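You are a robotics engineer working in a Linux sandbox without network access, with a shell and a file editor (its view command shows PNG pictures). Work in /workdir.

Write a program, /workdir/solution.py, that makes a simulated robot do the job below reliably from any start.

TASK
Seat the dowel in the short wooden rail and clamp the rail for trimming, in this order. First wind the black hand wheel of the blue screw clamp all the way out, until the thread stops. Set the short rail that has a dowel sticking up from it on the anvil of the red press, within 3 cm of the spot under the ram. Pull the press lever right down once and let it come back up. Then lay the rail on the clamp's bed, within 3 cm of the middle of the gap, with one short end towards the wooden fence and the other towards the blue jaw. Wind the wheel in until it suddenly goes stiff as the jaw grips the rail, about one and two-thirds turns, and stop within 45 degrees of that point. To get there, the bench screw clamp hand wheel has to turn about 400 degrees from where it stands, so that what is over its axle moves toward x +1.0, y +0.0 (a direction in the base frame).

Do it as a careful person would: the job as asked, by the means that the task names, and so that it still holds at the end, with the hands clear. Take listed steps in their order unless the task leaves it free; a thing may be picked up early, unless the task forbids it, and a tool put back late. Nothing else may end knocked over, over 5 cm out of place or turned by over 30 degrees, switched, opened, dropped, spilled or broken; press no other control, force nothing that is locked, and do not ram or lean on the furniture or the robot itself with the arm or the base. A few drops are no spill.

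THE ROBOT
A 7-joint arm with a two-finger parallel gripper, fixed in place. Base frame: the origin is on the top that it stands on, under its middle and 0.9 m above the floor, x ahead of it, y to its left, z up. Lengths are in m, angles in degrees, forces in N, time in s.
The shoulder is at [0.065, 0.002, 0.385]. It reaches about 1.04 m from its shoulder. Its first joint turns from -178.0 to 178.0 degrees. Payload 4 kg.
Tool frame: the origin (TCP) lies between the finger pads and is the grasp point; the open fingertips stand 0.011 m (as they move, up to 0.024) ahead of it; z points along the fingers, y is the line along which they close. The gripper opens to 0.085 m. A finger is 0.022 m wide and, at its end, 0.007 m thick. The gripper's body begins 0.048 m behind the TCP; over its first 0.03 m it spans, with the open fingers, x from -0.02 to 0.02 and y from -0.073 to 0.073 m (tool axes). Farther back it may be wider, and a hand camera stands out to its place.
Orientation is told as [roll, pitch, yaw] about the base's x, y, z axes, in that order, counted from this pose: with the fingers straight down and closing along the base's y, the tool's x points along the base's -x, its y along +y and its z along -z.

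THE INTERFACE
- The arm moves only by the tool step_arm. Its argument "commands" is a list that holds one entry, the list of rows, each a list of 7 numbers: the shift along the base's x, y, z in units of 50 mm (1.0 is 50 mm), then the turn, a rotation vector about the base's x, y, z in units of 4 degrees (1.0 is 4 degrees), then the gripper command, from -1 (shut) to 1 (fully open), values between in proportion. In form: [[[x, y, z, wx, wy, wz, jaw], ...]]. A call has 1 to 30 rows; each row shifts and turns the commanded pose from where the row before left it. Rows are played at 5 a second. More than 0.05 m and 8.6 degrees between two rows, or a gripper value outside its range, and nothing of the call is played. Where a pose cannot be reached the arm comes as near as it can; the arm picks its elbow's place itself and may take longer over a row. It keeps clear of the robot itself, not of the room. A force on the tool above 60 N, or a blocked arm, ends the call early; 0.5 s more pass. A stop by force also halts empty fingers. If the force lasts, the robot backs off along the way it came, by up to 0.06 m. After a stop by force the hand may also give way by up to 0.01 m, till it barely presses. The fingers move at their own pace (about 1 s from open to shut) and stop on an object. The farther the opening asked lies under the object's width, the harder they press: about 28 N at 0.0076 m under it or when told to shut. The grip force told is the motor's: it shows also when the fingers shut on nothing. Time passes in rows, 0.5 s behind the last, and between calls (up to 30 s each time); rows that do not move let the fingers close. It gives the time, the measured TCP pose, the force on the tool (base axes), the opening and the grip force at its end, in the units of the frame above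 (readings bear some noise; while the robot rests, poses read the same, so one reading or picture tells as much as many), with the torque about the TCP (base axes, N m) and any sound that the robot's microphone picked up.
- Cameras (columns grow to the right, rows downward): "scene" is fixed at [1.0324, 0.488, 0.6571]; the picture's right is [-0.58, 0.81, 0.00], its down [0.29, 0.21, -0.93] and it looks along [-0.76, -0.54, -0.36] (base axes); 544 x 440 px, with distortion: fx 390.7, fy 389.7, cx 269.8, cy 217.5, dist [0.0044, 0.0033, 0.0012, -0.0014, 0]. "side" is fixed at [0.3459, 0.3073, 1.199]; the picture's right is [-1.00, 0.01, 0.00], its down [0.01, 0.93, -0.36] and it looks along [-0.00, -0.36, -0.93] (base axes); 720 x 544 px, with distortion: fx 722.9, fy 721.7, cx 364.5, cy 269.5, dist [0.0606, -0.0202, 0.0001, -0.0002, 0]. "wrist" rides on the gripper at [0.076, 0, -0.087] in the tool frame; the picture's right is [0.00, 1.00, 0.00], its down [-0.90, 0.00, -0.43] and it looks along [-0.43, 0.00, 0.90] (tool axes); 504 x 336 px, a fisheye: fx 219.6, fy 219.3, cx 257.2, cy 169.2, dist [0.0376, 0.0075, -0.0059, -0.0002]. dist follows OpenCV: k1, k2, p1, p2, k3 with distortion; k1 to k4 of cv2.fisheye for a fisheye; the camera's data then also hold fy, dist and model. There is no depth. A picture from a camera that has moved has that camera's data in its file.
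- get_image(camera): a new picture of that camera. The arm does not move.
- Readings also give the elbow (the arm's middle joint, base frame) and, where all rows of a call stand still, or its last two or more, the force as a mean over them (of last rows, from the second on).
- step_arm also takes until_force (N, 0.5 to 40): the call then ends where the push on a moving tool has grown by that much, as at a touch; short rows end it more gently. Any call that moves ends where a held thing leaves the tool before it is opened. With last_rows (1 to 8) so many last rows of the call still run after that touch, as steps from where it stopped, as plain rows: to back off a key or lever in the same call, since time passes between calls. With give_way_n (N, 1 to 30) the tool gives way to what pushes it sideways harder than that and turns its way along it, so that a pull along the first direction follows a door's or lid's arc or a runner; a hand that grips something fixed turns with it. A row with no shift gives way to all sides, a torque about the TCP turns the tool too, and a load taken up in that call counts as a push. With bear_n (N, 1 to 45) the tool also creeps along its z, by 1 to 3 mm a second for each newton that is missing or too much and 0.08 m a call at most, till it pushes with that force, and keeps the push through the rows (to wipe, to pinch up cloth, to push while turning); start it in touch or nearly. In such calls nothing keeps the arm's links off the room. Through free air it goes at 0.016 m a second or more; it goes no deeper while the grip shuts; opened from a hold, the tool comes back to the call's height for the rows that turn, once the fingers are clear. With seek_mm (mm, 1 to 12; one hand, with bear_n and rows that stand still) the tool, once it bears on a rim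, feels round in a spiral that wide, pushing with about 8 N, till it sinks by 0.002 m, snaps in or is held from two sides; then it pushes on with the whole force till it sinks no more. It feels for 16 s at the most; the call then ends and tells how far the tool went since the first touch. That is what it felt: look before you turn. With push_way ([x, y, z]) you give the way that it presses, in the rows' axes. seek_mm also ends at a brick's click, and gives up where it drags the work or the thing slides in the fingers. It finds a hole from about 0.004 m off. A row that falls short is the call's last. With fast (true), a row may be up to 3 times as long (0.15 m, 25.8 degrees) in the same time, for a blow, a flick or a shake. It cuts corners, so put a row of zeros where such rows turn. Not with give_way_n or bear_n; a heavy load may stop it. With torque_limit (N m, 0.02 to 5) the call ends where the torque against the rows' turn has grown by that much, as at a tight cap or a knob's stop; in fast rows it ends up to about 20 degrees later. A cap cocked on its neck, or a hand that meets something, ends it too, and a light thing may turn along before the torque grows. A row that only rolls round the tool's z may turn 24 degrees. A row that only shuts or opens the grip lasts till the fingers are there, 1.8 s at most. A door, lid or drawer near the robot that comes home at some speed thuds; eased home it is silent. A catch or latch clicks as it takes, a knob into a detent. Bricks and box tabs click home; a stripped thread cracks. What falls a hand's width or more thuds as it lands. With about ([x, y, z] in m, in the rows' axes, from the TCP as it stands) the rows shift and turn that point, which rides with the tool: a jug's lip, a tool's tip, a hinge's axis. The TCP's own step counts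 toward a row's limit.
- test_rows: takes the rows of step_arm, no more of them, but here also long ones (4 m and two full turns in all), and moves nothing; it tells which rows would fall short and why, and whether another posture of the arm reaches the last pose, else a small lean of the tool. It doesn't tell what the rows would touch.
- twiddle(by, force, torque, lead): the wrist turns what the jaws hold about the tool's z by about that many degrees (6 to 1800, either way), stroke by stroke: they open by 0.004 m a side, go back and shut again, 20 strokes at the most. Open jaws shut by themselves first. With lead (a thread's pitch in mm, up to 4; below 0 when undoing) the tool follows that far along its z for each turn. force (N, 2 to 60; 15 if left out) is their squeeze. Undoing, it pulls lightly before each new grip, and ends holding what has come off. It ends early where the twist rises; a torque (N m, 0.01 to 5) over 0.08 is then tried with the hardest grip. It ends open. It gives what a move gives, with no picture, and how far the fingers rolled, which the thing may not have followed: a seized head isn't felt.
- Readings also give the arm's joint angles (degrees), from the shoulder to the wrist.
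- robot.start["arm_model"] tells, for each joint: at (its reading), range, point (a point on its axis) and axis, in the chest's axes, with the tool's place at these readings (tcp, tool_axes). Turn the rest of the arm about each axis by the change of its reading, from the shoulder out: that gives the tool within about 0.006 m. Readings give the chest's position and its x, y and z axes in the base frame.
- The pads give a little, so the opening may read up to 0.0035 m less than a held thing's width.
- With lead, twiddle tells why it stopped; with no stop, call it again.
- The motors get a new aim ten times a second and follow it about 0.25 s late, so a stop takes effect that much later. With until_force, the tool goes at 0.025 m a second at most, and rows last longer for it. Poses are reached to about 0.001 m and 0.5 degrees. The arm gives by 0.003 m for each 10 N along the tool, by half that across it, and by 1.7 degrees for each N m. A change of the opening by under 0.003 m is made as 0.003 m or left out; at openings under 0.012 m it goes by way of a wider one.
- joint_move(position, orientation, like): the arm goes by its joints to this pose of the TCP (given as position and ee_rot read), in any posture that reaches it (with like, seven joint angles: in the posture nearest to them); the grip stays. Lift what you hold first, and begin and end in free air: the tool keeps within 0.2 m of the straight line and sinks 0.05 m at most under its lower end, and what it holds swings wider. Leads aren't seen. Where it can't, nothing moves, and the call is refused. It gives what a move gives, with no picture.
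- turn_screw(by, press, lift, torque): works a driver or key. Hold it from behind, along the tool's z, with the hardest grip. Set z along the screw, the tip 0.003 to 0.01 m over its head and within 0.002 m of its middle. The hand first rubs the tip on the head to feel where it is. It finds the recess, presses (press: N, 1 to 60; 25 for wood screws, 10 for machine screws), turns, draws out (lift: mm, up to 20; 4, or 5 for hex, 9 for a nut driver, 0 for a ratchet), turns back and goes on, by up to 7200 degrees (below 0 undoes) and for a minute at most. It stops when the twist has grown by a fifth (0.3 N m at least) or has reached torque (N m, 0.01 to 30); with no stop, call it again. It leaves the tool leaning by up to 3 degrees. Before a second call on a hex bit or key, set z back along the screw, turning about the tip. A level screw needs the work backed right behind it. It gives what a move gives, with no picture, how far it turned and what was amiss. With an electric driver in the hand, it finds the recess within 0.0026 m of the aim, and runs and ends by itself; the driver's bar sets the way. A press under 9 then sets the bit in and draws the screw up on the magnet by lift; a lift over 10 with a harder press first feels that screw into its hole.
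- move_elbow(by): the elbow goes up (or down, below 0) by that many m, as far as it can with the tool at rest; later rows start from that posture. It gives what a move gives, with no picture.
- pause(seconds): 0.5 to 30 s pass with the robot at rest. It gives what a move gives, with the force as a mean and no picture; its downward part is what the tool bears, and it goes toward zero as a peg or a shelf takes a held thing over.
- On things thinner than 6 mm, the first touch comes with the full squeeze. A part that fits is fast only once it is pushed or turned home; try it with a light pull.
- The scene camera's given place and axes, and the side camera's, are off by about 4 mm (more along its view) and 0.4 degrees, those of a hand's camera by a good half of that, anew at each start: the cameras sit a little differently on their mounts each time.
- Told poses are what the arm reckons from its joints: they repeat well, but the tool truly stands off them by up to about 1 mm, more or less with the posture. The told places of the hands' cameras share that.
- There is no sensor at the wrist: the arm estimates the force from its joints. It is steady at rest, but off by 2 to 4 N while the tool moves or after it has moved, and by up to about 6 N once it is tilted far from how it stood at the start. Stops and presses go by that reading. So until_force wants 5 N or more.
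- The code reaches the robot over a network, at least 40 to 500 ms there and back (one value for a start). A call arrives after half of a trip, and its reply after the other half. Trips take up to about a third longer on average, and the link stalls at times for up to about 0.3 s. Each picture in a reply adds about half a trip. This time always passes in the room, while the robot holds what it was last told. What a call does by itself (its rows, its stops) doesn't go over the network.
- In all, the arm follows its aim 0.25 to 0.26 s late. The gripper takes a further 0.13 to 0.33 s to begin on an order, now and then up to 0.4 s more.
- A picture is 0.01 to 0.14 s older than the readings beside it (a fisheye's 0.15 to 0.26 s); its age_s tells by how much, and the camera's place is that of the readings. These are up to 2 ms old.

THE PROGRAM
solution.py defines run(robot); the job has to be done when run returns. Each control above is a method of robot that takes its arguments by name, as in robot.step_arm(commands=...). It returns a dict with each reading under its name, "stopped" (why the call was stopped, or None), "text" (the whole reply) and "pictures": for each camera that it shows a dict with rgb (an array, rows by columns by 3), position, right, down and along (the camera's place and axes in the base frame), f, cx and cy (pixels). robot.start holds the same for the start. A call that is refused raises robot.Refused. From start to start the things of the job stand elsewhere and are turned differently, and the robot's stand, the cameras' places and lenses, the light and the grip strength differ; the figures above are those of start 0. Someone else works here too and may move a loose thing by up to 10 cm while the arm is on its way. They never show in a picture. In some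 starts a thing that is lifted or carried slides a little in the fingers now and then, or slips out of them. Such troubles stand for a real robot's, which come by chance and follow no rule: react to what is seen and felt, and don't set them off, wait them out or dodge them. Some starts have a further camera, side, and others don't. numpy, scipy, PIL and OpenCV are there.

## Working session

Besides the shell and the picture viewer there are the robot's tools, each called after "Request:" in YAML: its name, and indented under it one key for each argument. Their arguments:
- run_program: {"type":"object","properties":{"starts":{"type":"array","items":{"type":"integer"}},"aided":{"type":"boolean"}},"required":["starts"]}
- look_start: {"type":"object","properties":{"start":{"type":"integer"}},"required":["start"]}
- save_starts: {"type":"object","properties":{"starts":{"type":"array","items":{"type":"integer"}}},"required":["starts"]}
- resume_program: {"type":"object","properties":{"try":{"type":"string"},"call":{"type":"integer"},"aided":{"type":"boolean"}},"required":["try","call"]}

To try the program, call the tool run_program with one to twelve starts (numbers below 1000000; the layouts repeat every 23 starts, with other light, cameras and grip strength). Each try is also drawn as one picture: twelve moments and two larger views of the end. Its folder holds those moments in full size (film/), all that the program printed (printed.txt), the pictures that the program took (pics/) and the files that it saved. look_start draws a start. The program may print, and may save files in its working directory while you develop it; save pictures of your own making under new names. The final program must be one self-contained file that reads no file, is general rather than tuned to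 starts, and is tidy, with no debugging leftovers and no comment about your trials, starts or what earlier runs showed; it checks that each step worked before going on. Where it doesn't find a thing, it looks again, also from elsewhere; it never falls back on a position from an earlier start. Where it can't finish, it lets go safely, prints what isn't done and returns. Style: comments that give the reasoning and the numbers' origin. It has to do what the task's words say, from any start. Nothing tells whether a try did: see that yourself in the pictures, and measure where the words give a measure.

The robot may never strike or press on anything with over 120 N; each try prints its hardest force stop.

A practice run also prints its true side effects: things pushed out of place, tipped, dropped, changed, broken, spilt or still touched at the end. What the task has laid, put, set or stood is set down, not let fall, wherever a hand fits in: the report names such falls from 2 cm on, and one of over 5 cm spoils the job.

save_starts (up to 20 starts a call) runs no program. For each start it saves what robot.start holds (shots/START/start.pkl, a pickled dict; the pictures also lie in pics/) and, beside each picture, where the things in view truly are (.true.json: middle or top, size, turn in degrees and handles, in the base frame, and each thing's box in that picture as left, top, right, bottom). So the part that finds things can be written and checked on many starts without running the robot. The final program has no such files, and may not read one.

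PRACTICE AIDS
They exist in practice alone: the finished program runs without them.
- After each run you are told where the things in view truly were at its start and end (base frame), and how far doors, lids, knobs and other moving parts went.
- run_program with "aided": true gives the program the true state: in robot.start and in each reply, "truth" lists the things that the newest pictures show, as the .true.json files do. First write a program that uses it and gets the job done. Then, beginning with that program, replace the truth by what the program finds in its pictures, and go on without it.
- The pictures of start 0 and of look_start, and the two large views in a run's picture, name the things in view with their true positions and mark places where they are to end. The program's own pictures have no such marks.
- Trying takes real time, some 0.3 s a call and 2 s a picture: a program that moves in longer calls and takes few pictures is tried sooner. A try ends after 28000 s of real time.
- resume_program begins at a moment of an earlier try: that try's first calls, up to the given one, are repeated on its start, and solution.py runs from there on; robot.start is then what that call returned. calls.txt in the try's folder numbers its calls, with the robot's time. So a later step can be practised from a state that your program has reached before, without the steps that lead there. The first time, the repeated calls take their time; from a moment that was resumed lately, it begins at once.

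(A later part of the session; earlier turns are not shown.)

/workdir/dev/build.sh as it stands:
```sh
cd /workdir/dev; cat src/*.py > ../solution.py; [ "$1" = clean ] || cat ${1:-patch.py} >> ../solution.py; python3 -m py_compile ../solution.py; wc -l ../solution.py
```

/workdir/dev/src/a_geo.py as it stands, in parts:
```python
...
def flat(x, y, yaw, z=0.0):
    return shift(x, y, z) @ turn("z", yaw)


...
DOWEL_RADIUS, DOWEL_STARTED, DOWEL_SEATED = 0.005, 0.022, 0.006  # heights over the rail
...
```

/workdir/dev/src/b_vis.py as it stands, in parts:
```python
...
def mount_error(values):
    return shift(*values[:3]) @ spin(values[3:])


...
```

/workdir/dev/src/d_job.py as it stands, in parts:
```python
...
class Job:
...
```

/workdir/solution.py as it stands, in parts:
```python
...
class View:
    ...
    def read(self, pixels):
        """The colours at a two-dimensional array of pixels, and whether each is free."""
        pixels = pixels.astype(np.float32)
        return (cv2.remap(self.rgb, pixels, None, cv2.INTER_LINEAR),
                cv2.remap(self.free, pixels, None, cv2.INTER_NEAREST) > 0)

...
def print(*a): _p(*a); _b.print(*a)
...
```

```bash
cd /workdir/dev && ls ../runs/013_start17 ; grep -n "== survey" ../runs/013_start17/printed.txt | cut -c1-300; tail -24 ../runs/013_start17/printed.txt | cut -c1-260
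```

```text
calls.txt
film
film.png
pics
printed.txt
solution.py
15:  == survey ([0.3681, 0.058, 0.0], np.float64(45.1), np.float64(0.0)) ([0.5114, 0.3392, 0.0], np.float64(45.7), np.float64(0.0)) 434 [-0.0002  0.0004 -0.0026 -0.29    0.29   -0.11  ]
  #103 step_ follow<grip<pull_lever 175.6 [0.516, 0.2656, 0.4615] [-7.1, 29.9, -137.7] F [-0.7, -0.2, -3.1] M [0.43, -0.07, 0.0] 0.0848 0.1 [17, 12, -4, 91, -21, 54, 33] 
  #104 step_ follow<draw_back<pull_lever 177.2 [0.4931, 0.2315, 0.53] [-7.0, 30.0, -137.7] F [-0.1, 0.0, -1.8] M [0.26, -0.25, -0.02] 0.0848 0.0 [14, 6, -2, 85, -21, 66, 33] 
The dowel is pressed home and the lever is back up.
  #105 step_ follow<travel<find_rail 180.0 [0.3257, 0.399, 0.5299] [-7.0, 29.9, -137.7] F [-0.6, -0.1, -3.0] M [0.58, 0.02, 0.01] 0.0853 0.0 [36, 2, -21, 90, 1, 58, -13] 
  #106 joint swing_to<raise_elbow<travel 181.7 [0.3259, 0.3989, 0.5299] [-7.0, 29.9, -137.7] F [-0.7, -0.4, -3.0] M [0.59, 0.0, 0.04] 0.0853 0.0 [36, 2, -21, 90, 1, 58, -13] 
  #107 step_ follow<travel<find_rail 185.5 [0.4423, 0.41, 0.1397] [-0.2, -30.0, -44.5] F [-0.4, 0.1, -0.8] M [0.13, -0.01, -0.05] 0.0853 0.0 [54, 58, -17, 74, 46, 68, 46] 
  #108 joint swing_to<raise_elbow<travel 187.1 [0.4432, 0.4094, 0.1403] [-0.1, -29.8, -44.6] F [0.2, -0.5, -2.4] M [0.19, 0.0, -0.09] 0.0853 0.1 [62, 56, -1, 75, 33, 62, 54] 
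  #110 pic wrist [(' hand wheel', 0.0), ('arted dowel', ([0.512, 0.339, 0.045], 136.0, 0)), ('press lever', -0.0), ('l press ram', 0.0), ('beech dowel', 0.016)]
  == see_rail True ([0.5139, 0.3385, 0.03], np.float64(45.8), np.float64(0.0))
  #111 step_ follow<travel<pick 191.1 [0.4492, 0.4008, 0.1516] [0.1, -30.2, -44.7] F [0.5, -0.1, -1.5] M [0.01, 0.0, -0.17] 0.0853 0.1 [61, 55, 0, 76, 34, 62, 54] 
  #113 pic wrist [(' hand wheel', 0.0), ('arted dowel', ([0.512, 0.339, 0.045], 136.0, 0)), ('press lever', -0.0), ('l press ram', 0.0), ('beech dowel', 0.016)]
  == see_rail True ([0.5136, 0.3386, 0.03], np.float64(45.7), np.float64(0.0))
  #114 step_ follow<grip<pick 194.2 [0.4491, 0.4011, 0.1513] [0.1, -30.3, -44.7] F [0.6, -0.2, -1.6] M [0.03, -0.03, -0.18] 0.0853 0.1 [61, 55, 0, 76, 34, 62, 54] 
  #115 step_ follow<move_in<pick 195.5 [0.4675, 0.3839, 0.108] [0.0, -30.3, -44.7] F [-0.3, 0.3, -0.8] M [0.0, -0.02, 0.14] 0.0853 0.1 [59, 59, 0, 78, 35, 57, 53] 
  #116 step_ follow<feel<move_in 198.7 [0.4888, 0.3722, 0.0688] [1.9, -30.1, -45.1] F [-2.0, 0.5, -0.7] M [-0.03, -0.26, 0.01] 0.0856 0.9 [58, 62, 2, 79, 38, 50, 51] stopped in row 12: the force on the tool changed by as much as was asked; the commanded pose n
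  #117 step_ follow<grip<let_go 199.5 [0.4888, 0.3722, 0.0688] [1.8, -30.1, -45.1] F [-2.0, 0.7, -0.3] M [-0.05, -0.29, 0.03] 0.0856 0.6 [58, 62, 2, 79, 38, 50, 51] 
  #118 step_ follow<draw_back<let_go 201.3 [0.4464, 0.4083, 0.1634] [1.6, -30.1, -45.0] F [1.7, -0.8, -3.6] M [-0.08, -0.05, -0.12] 0.0848 0.1 [61, 54, -1, 76, 34, 63, 54] 
  #119 step_ follow<grip<let_go 202.2 [0.4467, 0.4082, 0.1632] [1.6, -30.1, -45.0] F [1.3, -0.8, -3.4] M [-0.06, -0.11, -0.09] 0.0853 0.0 [61, 54, -1, 76, 34, 63, 54] 
  #120 step_ follow<travel<find_rail 203.1 [0.4435, 0.4097, 0.1407] [-0.2, -30.3, -45.0] F [-1.0, -1.0, -1.5] M [0.11, -0.13, 0.22] 0.0853 0.1 [62, 57, -1, 74, 34, 63, 53] 
  #122 pic wrist [(' hand wheel', 0.0), ('arted dowel', ([0.543, 0.344, 0.045], 135.0, 0)), ('press lever', -0.0), ('l press ram', 0.0), ('beech dowel', 0.016)]
  == see_rail True ([0.5452, 0.3441, 0.03], np.float64(44.7), np.float64(0.0))
Stopped: the rail lies where the hand cannot take it. Not done: clamp the rail
  #123 step_ follow<grip<give_up 207.4 [0.4434, 0.4094, 0.1403] [-0.3, -30.2, -44.9] F [-0.9, -1.1, -1.4] M [0.13, -0.12, 0.2] 0.0853 0.0 [61, 57, -1, 74, 34, 63, 53] 
  #124 step_ follow<draw_back<give_up 208.9 [0.4148, 0.4383, 0.2097] [-0.1, -30.1, -44.9] F [0.7, -1.5, -2.2] M [0.12, 0.09, -0.14] 0.0853 0.0 [64, 52, -3, 69, 32, 73, 55] 
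```

```bash
cd /workdir/dev && cat patch.py > res17.py && cat >> res17.py <<'E'

def _survey(self):
    self.clamp, self.press = flat(0.3681, 0.058, 45.1), flat(0.5114, 0.3392, 45.7)
    self.mount = mount_error(np.array([-0.0002, 0.0004, -0.0026, -0.29, 0.29, -0.11]))
    self.wheel, self.dowel, self.rail = 0, DOWEL_SEATED, flat(0.5136, 0.3386, 45.7, 0.03)
Job.survey = _survey
Job.wind_out = Job.seat_dowel = lambda self: None
E
bash build.sh res17.py
```

```text
1197 ../solution.py
```

Request:
resume_program:
  try: "013_start17"
  call: 120
  aided: true

```text
start 17: the program ran to its end; ended at 383 s after 100 calls; force stops 0; side effects: none; picture: runs/016_start17/film.png
truly, at the start (base frame, m): bench screw clamp hand wheel middle [0.11, 0.311, 0.04], turned to 400.0 degrees (shut 0.0, open 1800.0); rail with a started dowel middle [0.362, 0.392, 0.015], turned 135.0 degrees; press anvil top [0.509, 0.339, 0.03], turned -135.0 degrees; dowel press lever middle [0.506, 0.272, 0.348], turned to -0.0 degrees (shut 0.0, open 100.0); clamp bed top [0.329, 0.095, 0.018], turned -135.0 degrees
truly, at the end (base frame, m): bench screw clamp hand wheel middle [0.116, 0.311, 0.045], turned to 603.8 degrees (shut 0.0, open 1800.0); rail with a started dowel middle [0.335, 0.101, 0.033], turned 135.0 degrees; press anvil top [0.509, 0.339, 0.03], turned -135.0 degrees; dowel press lever middle [0.506, 0.272, 0.348], turned to -0.0 degrees (shut 0.0, open 100.0); clamp bed top [0.329, 0.095, 0.018], turned -135.0 degrees; beech dowel middle [0.335, 0.101, 0.039], slid to 0.016 (shut 0.0, open 0.016); bench screw clamp jaw middle [0.249, 0.175, 0.039], slid to 0.0134 (shut 0.0, open 0.04); pine block with wet glue on its edge middle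 [0.495, -0.071, 0.019], turned 45.0 degrees; dowel press ram middle [0.509, 0.339, 0.22], slid to 0.0 (shut 0.0, open 0.056); plain pine block middle [0.566, -0.142, 0.019], turned 45.0 degrees
truly, parts that move: bench screw clamp hand wheel turns from 0 (shut) to 1800 (open) degrees: 400 at the start, 0 to 603.8 on the way, 603.8 at the end; dowel press lever turns from 0 (shut) to 100 (open) degrees: -0 at the start, -0 to 79.6 on the way, -0 at the end; dowel press ram slides from 0 (shut) to 56 (open) mm: -0 at the start, -0 to 44.6 on the way, 0 at the end; beech dowel slides from 0 (shut) to 16 (open) mm: 0 at the start, 0 to 16 on the way, 16 at the end; bench screw clamp jaw slides from 0 (shut) to 40 (open) mm: 8.9 at the start, 0 to 13.4 on the way, 13.4 at the end; disc sander stop key slides from 0 (shut) to 4 (open) mm: -0 at the start, -0 to -0 on the way, -0 at the end
The rail lies in the clamp's gap.
The rail is clamped; the wheel went stiff after 601 degrees.
Done.
```

View /workdir/runs/016_start17/film.png

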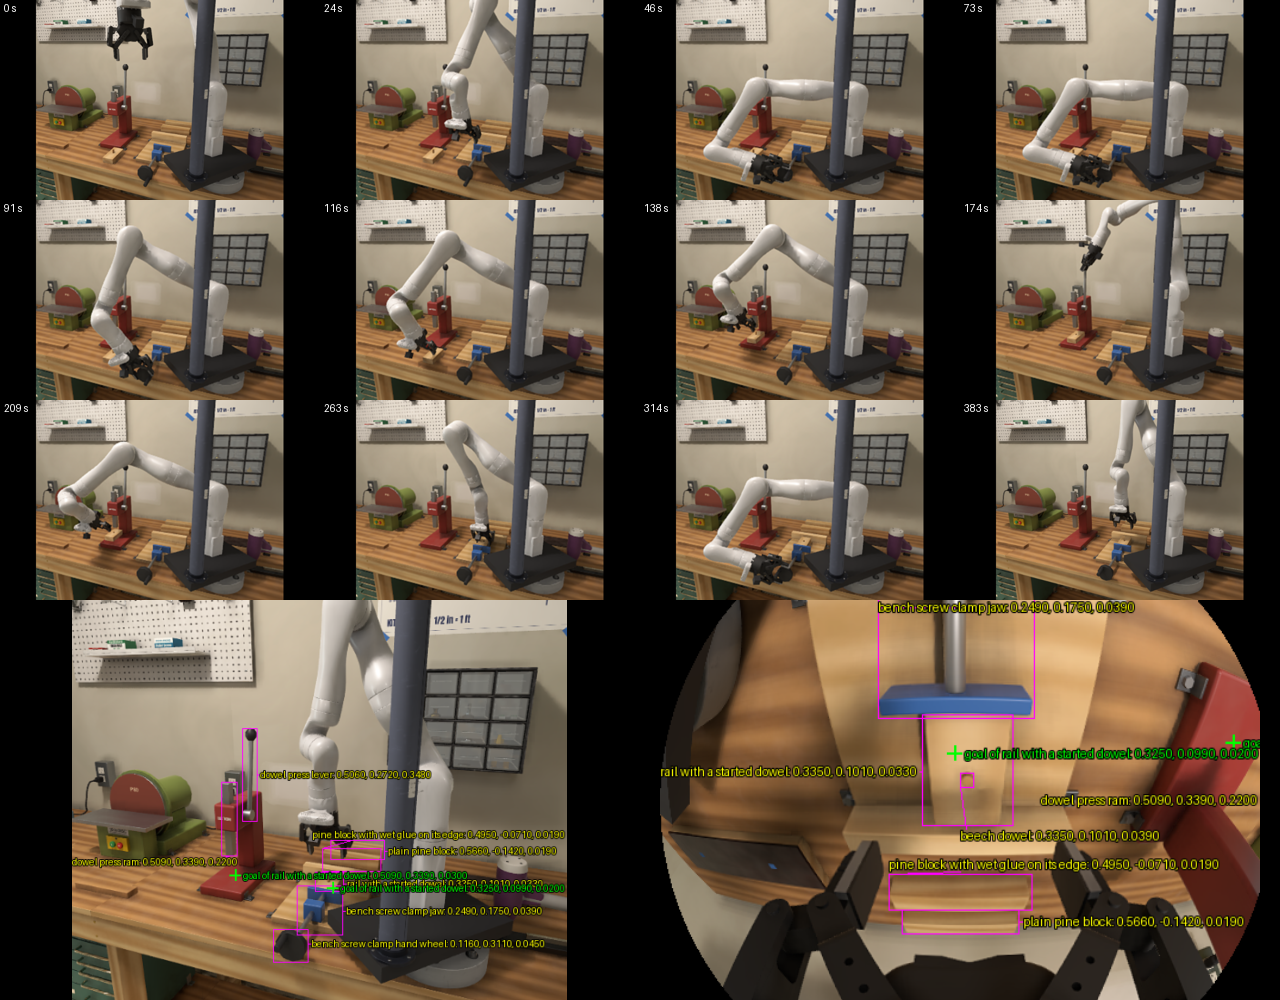

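```bash
cd /workdir/dev && head -40 ../runs/016_start17/log.txt | cut -c1-220
```

```text
  #1 step_ follow<travel<find_rail 203.9 [0.4433, 0.4087, 0.1397] [0.1, -29.7, -44.7] F [-1.3, 0.2, -0.6] M [0.07, -0.32, 0.04] 0.0853 0.1 [61, 56, -2, 75, 34, 62, 53] 
  #3 pic wrist [(' hand wheel', 0.0), ('arted dowel', ([0.543, 0.344, 0.045], 135.0, 0)), ('press lever', -0.0), ('l press ram', 0.0), ('beech dowel', 0.016)]
  == see_rail True ([0.5456, 0.344, 0.03], np.float64(44.8), np.float64(0.0))
  #4 step_ follow<travel<pick 208.6 [0.4654, 0.4237, 0.1346] [-0.2, -44.9, -45.2] F [-0.7, -1.0, -1.4] M [0.06, -0.19, 0.07] 0.0853 0.1 [68, 67, 5, 62, 38, 75, 50] 
  #6 pic wrist [(' hand wheel', 0.0), ('arted dowel', ([0.543, 0.344, 0.045], 135.0, 0)), ('press lever', -0.0), ('l press ram', 0.0), ('beech dowel', 0.016)]
  == see_rail True ([0.5456, 0.3432, 0.03], np.float64(44.7), np.float64(0.0))
  #7 step_ follow<grip<pick 211.7 [0.4651, 0.4235, 0.1343] [-0.2, -44.9, -45.2] F [-0.9, -0.5, -0.5] M [0.05, -0.11, 0.01] 0.0853 0.1 [68, 67, 5, 62, 38, 74, 50] 
  #8 step_ follow<move_in<pick 212.9 [0.4906, 0.3989, 0.0985] [-0.2, -44.9, -45.3] F [-0.8, -0.3, -0.8] M [0.09, -0.17, 0.15] 0.0853 0.1 [66, 69, 6, 65, 40, 69, 49] 
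  #9 step_ follow<feel<move_in 215.9 [0.521, 0.3681, 0.0569] [-0.2, -44.9, -45.3] F [-0.7, 0.5, -1.8] M [-0.03, -0.14, -0.04] 0.0848 0.1 [63, 72, 7, 67, 42, 63, 48] 
  #10 step_ follow<grip<pick 218.0 [0.5208, 0.3682, 0.0569] [-0.2, -44.9, -45.2] F [-0.6, 0.5, -2.2] M [-0.07, -0.17, 0.02] 0.06 34.9 [63, 72, 7, 67, 42, 63, 48] 
  #11 step_ follow<carry<bring_rail 218.9 [0.5203, 0.368, 0.0661] [-0.3, -44.7, -45.2] F [-1.1, -0.5, -3.2] M [0.08, -0.31, -0.01] 0.06 35.3 [63, 71, 7, 67, 42, 63, 48] 
  #12 step_ follow<carry<bring_rail 221.8 [0.3097, 0.3828, 0.0667] [0.2, -45.0, -44.4] F [0.8, 0.0, -2.9] M [0.14, 0.08, -0.13] 0.06 35.3 [82, 66, 4, 84, 37, 64, 29] 
  #13 step_ follow<lower<carry 225.8 [0.3098, 0.3831, 0.0265] [0.1, -45.0, -44.4] F [-0.6, -0.1, -1.2] M [-0.02, -0.01, -0.06] 0.06 35.1 [82, 71, 4, 82, 37, 62, 28] stopped in row 15: the force on the tool changed by as 
  #14 step_ follow<grip<let_go 227.4 [0.3095, 0.3823, 0.0264] [0.1, -45.0, -44.4] F [-0.3, 0.8, -0.7] M [-0.05, -0.03, -0.18] 0.0853 0.0 [82, 71, 4, 82, 37, 62, 28] 
  #15 step_ follow<draw_back<let_go 229.4 [0.2531, 0.4366, 0.105] [0.1, -45.0, -44.3] F [0.6, -1.1, -2.6] M [0.24, -0.09, 0.03] 0.0853 0.0 [87, 65, 1, 73, 33, 77, 31] 
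  #16 step_ follow<grip<let_go 230.2 [0.2535, 0.4364, 0.1047] [0.1, -45.0, -44.3] F [0.4, -0.8, -2.5] M [0.23, -0.1, 0.02] 0.0853 0.1 [87, 66, 1, 73, 33, 77, 31] 
  #17 step_ follow<travel<find_rail 232.0 [0.3205, 0.3736, 0.1504] [-0.1, -15.0, -44.9] F [-1.2, 0.1, -2.5] M [0.26, -0.27, -0.01] 0.0853 0.0 [58, 43, -10, 99, 28, 47, 48] 
  #18 joint swing_to<raise_elbow<travel 233.2 [0.3201, 0.3731, 0.1501] [-0.1, -15.0, -44.9] F [0.1, 1.0, -1.9] M [0.07, -0.04, -0.06] 0.0853 0.0 [64, 42, -1, 100, 21, 45, 54] 
  #20 pic wrist [(' hand wheel', 0.0), ('arted dowel', ([0.333, 0.359, 0.015], 136.0, 0)), ('press lever', -0.0), ('beech dowel', 0.016), ('l press ram', 0.0)]
  == see_rail True ([0.3339, 0.3597, -0.0], np.float64(46.0), np.float64(0.0))
  #21 step_ follow<travel<pick 237.9 [0.314, 0.3794, 0.1326] [-0.1, -15.0, -43.9] F [0.5, 0.0, -0.9] M [0.11, 0.11, 0.03] 0.0853 0.1 [65, 44, -1, 100, 22, 43, 53] 
  #23 pic wrist [(' hand wheel', 0.0), ('arted dowel', ([0.333, 0.359, 0.015], 136.0, 0)), ('press lever', -0.0), ('beech dowel', 0.016), ('l press ram', 0.0)]
  == see_rail True ([0.3339, 0.3593, -0.0], np.float64(45.9), np.float64(0.0))
  #24 step_ follow<grip<pick 242.2 [0.3139, 0.3795, 0.1326] [-0.1, -14.9, -43.9] F [0.7, -0.2, -0.8] M [0.13, 0.14, 0.03] 0.0853 0.1 [65, 44, -1, 100, 22, 43, 53] 
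  #25 step_ follow<move_in<pick 243.4 [0.3236, 0.3704, 0.0841] [-0.1, -15.0, -44.0] F [1.0, -0.7, -0.1] M [0.12, 0.22, -0.19] 0.0853 0.1 [64, 50, 0, 101, 24, 37, 52] 
  #26 step_ follow<feel<move_in 246.4 [0.3338, 0.3602, 0.0263] [-0.1, -15.0, -44.0] F [0.3, 0.7, -0.5] M [-0.07, 0.19, 0.01] 0.0853 0.0 [64, 56, 2, 101, 26, 29, 50] 
  #27 step_ follow<grip<pick 248.5 [0.3336, 0.36, 0.0265] [-0.1, -15.0, -44.0] F [-0.3, 1.1, -1.4] M [-0.07, 0.09, -0.03] 0.06 35.9 [64, 56, 2, 102, 26, 29, 50] 
  #28 step_ follow<carry<bring_rail 250.0 [0.3336, 0.3596, 0.0671] [-0.1, -14.9, -44.0] F [-0.9, -0.7, -4.3] M [0.13, -0.2, -0.02] 0.06 35.5 [63, 51, 0, 102, 26, 34, 51] 
  #29 step_ follow<carry<bring_rail 252.5 [0.4358, 0.2121, 0.0668] [-0.1, -14.9, -44.8] F [-1.0, 0.4, -3.2] M [-0.06, -0.06, 0.03] 0.06 35.2 [43, 48, 5, 112, 32, 21, 64] 
  #31 pic wrist [(' hand wheel', 0.0), ('arted dowel', ([0.435, 0.212, 0.056], 135.0, 0)), ('press lever', -0.0), ('beech dowel', 0.016), ('l press ram', 0.0)]
  == sag 0.0003
  #32 step_ follow<feel<carry 260.5 [0.3304, 0.1087, 0.0666] [-0.1, -15.0, -44.7] F [1.5, -1.0, -2.8] M [0.38, 0.35, -0.1] 0.06 35.4 [58, 48, 28, 141, 37, -9, 60] 
  #33 step_ follow<lower<carry 263.2 [0.3306, 0.108, 0.0441] [0.0, -15.0, -44.8] F [-0.3, 0.1, -0.5] M [0.22, 0.02, 0.05] 0.06 34.7 [59, 54, 29, 140, 35, -14, 60] stopped in row 9: the force on the tool changed by as muc
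  #34 step_ follow<grip<let_go 264.6 [0.3306, 0.108, 0.044] [0.0, -15.0, -44.8] F [0.4, -0.1, 0.0] M [0.27, 0.12, 0.02] 0.0853 0.1 [59, 54, 29, 140, 35, -14, 60] 
  #35 step_ follow<draw_back<let_go 266.4 [0.3101, 0.1274, 0.1503] [0.0, -15.0, -44.8] F [-0.3, -1.5, -2.7] M [0.26, 0.04, 0.0] 0.0853 0.1 [55, 28, 15, 140, 35, 14, 60] 
  #36 step_ follow<grip<let_go 267.3 [0.3102, 0.1275, 0.1503] [-0.1, -15.0, -44.8] F [-1.4, -1.2, -2.4] M [0.27, -0.11, 0.05] 0.0853 0.3 [54, 28, 15, 140, 34, 14, 60] 
  #37 step_ follow<travel<find_rail 268.1 [0.3162, 0.1225, 0.1502] [-0.1, -14.9, -44.8] F [0.0, 0.0, -2.7] M [-0.13, 0.03, -0.03] 0.0853 0.0 [53, 28, 14, 139, 35, 14, 61] 
  #38 joint swing_to<raise_elbow<travel 269.9 [0.3166, 0.1225, 0.15] [-0.3, -14.8, -44.8] F [-1.3, -0.7, -1.9] M [0.22, -0.06, 0.1] 0.0853 0.0 [41, 28, 0, 139, 51, 19, 44] 
  #40 pic wrist [(' hand wheel', 0.0), ('arted dowel', ([0.33, 0.107, 0.033], 135.0, 0)), ('press lever', -0.0), ('beech dowel', 0.016), ('l press ram', 0.0)]
  == see_rail True ([0.3317, 0.1078, 0.018], np.float64(45.4), np.float64(0.0))
```

```bash
cd /workdir/dev && bash build.sh clean && cd .. && (python3 -m pyflakes solution.py || true) 2>&1 | head; awk 'length>100{print FNR}' solution.py; grep -n "open(\|truth\|import \|print(" solution.py; python3 - <<'E'
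import ast,re,collections
s=open('/workdir/solution.py').read(); t=ast.parse(s)
names=[n.name for n in ast.walk(t) if isinstance(n,(ast.FunctionDef,ast.ClassDef))]
for n in t.body:
    if isinstance(n,ast.Assign):
        names+= [x.id for tg in n.targets for x in ast.walk(tg) if isinstance(x,ast.Name)]
for n in names:
    if len(re.findall(r'\b'+n+r'\b',s))<2: print('unused',n)
print([n for n,c in collections.Counter(names).items() if c>1])
E
tail -5 solution.py | cat -A | tail -3
```

```text
1146 ../solution.py
python3.13: No module named pyflakes
7:from collections import namedtuple
8:from itertools import product
10:import cv2
11:import numpy as np
12:from numpy.linalg import inv, norm
13:from scipy.spatial.transform import Rotation
872:    def swing_open(self, start, end):
893:                self.swing_open(swing, first)
896:            self.swing_open(swing, middle)
913:        print("The wheel is wound out to its stop.")
1099:            print("The rail lies under the ram.")
1102:                print("The dowel is pressed home and the lever is back up.")
1115:            print("The rail lies in the clamp's gap.")
1119:                print(f"The rail is clamped; the wheel went stiff after {self.wheel:.0f} degrees.")
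1143:            print(f"Stopped: {reason}. Not done:", "; ".join(name for name, _ in tasks[index:]))
1146:    print("Done.")
unused run
['__init__', 'build']
            job.give_up()$
            return$
    print("Done.")$
```

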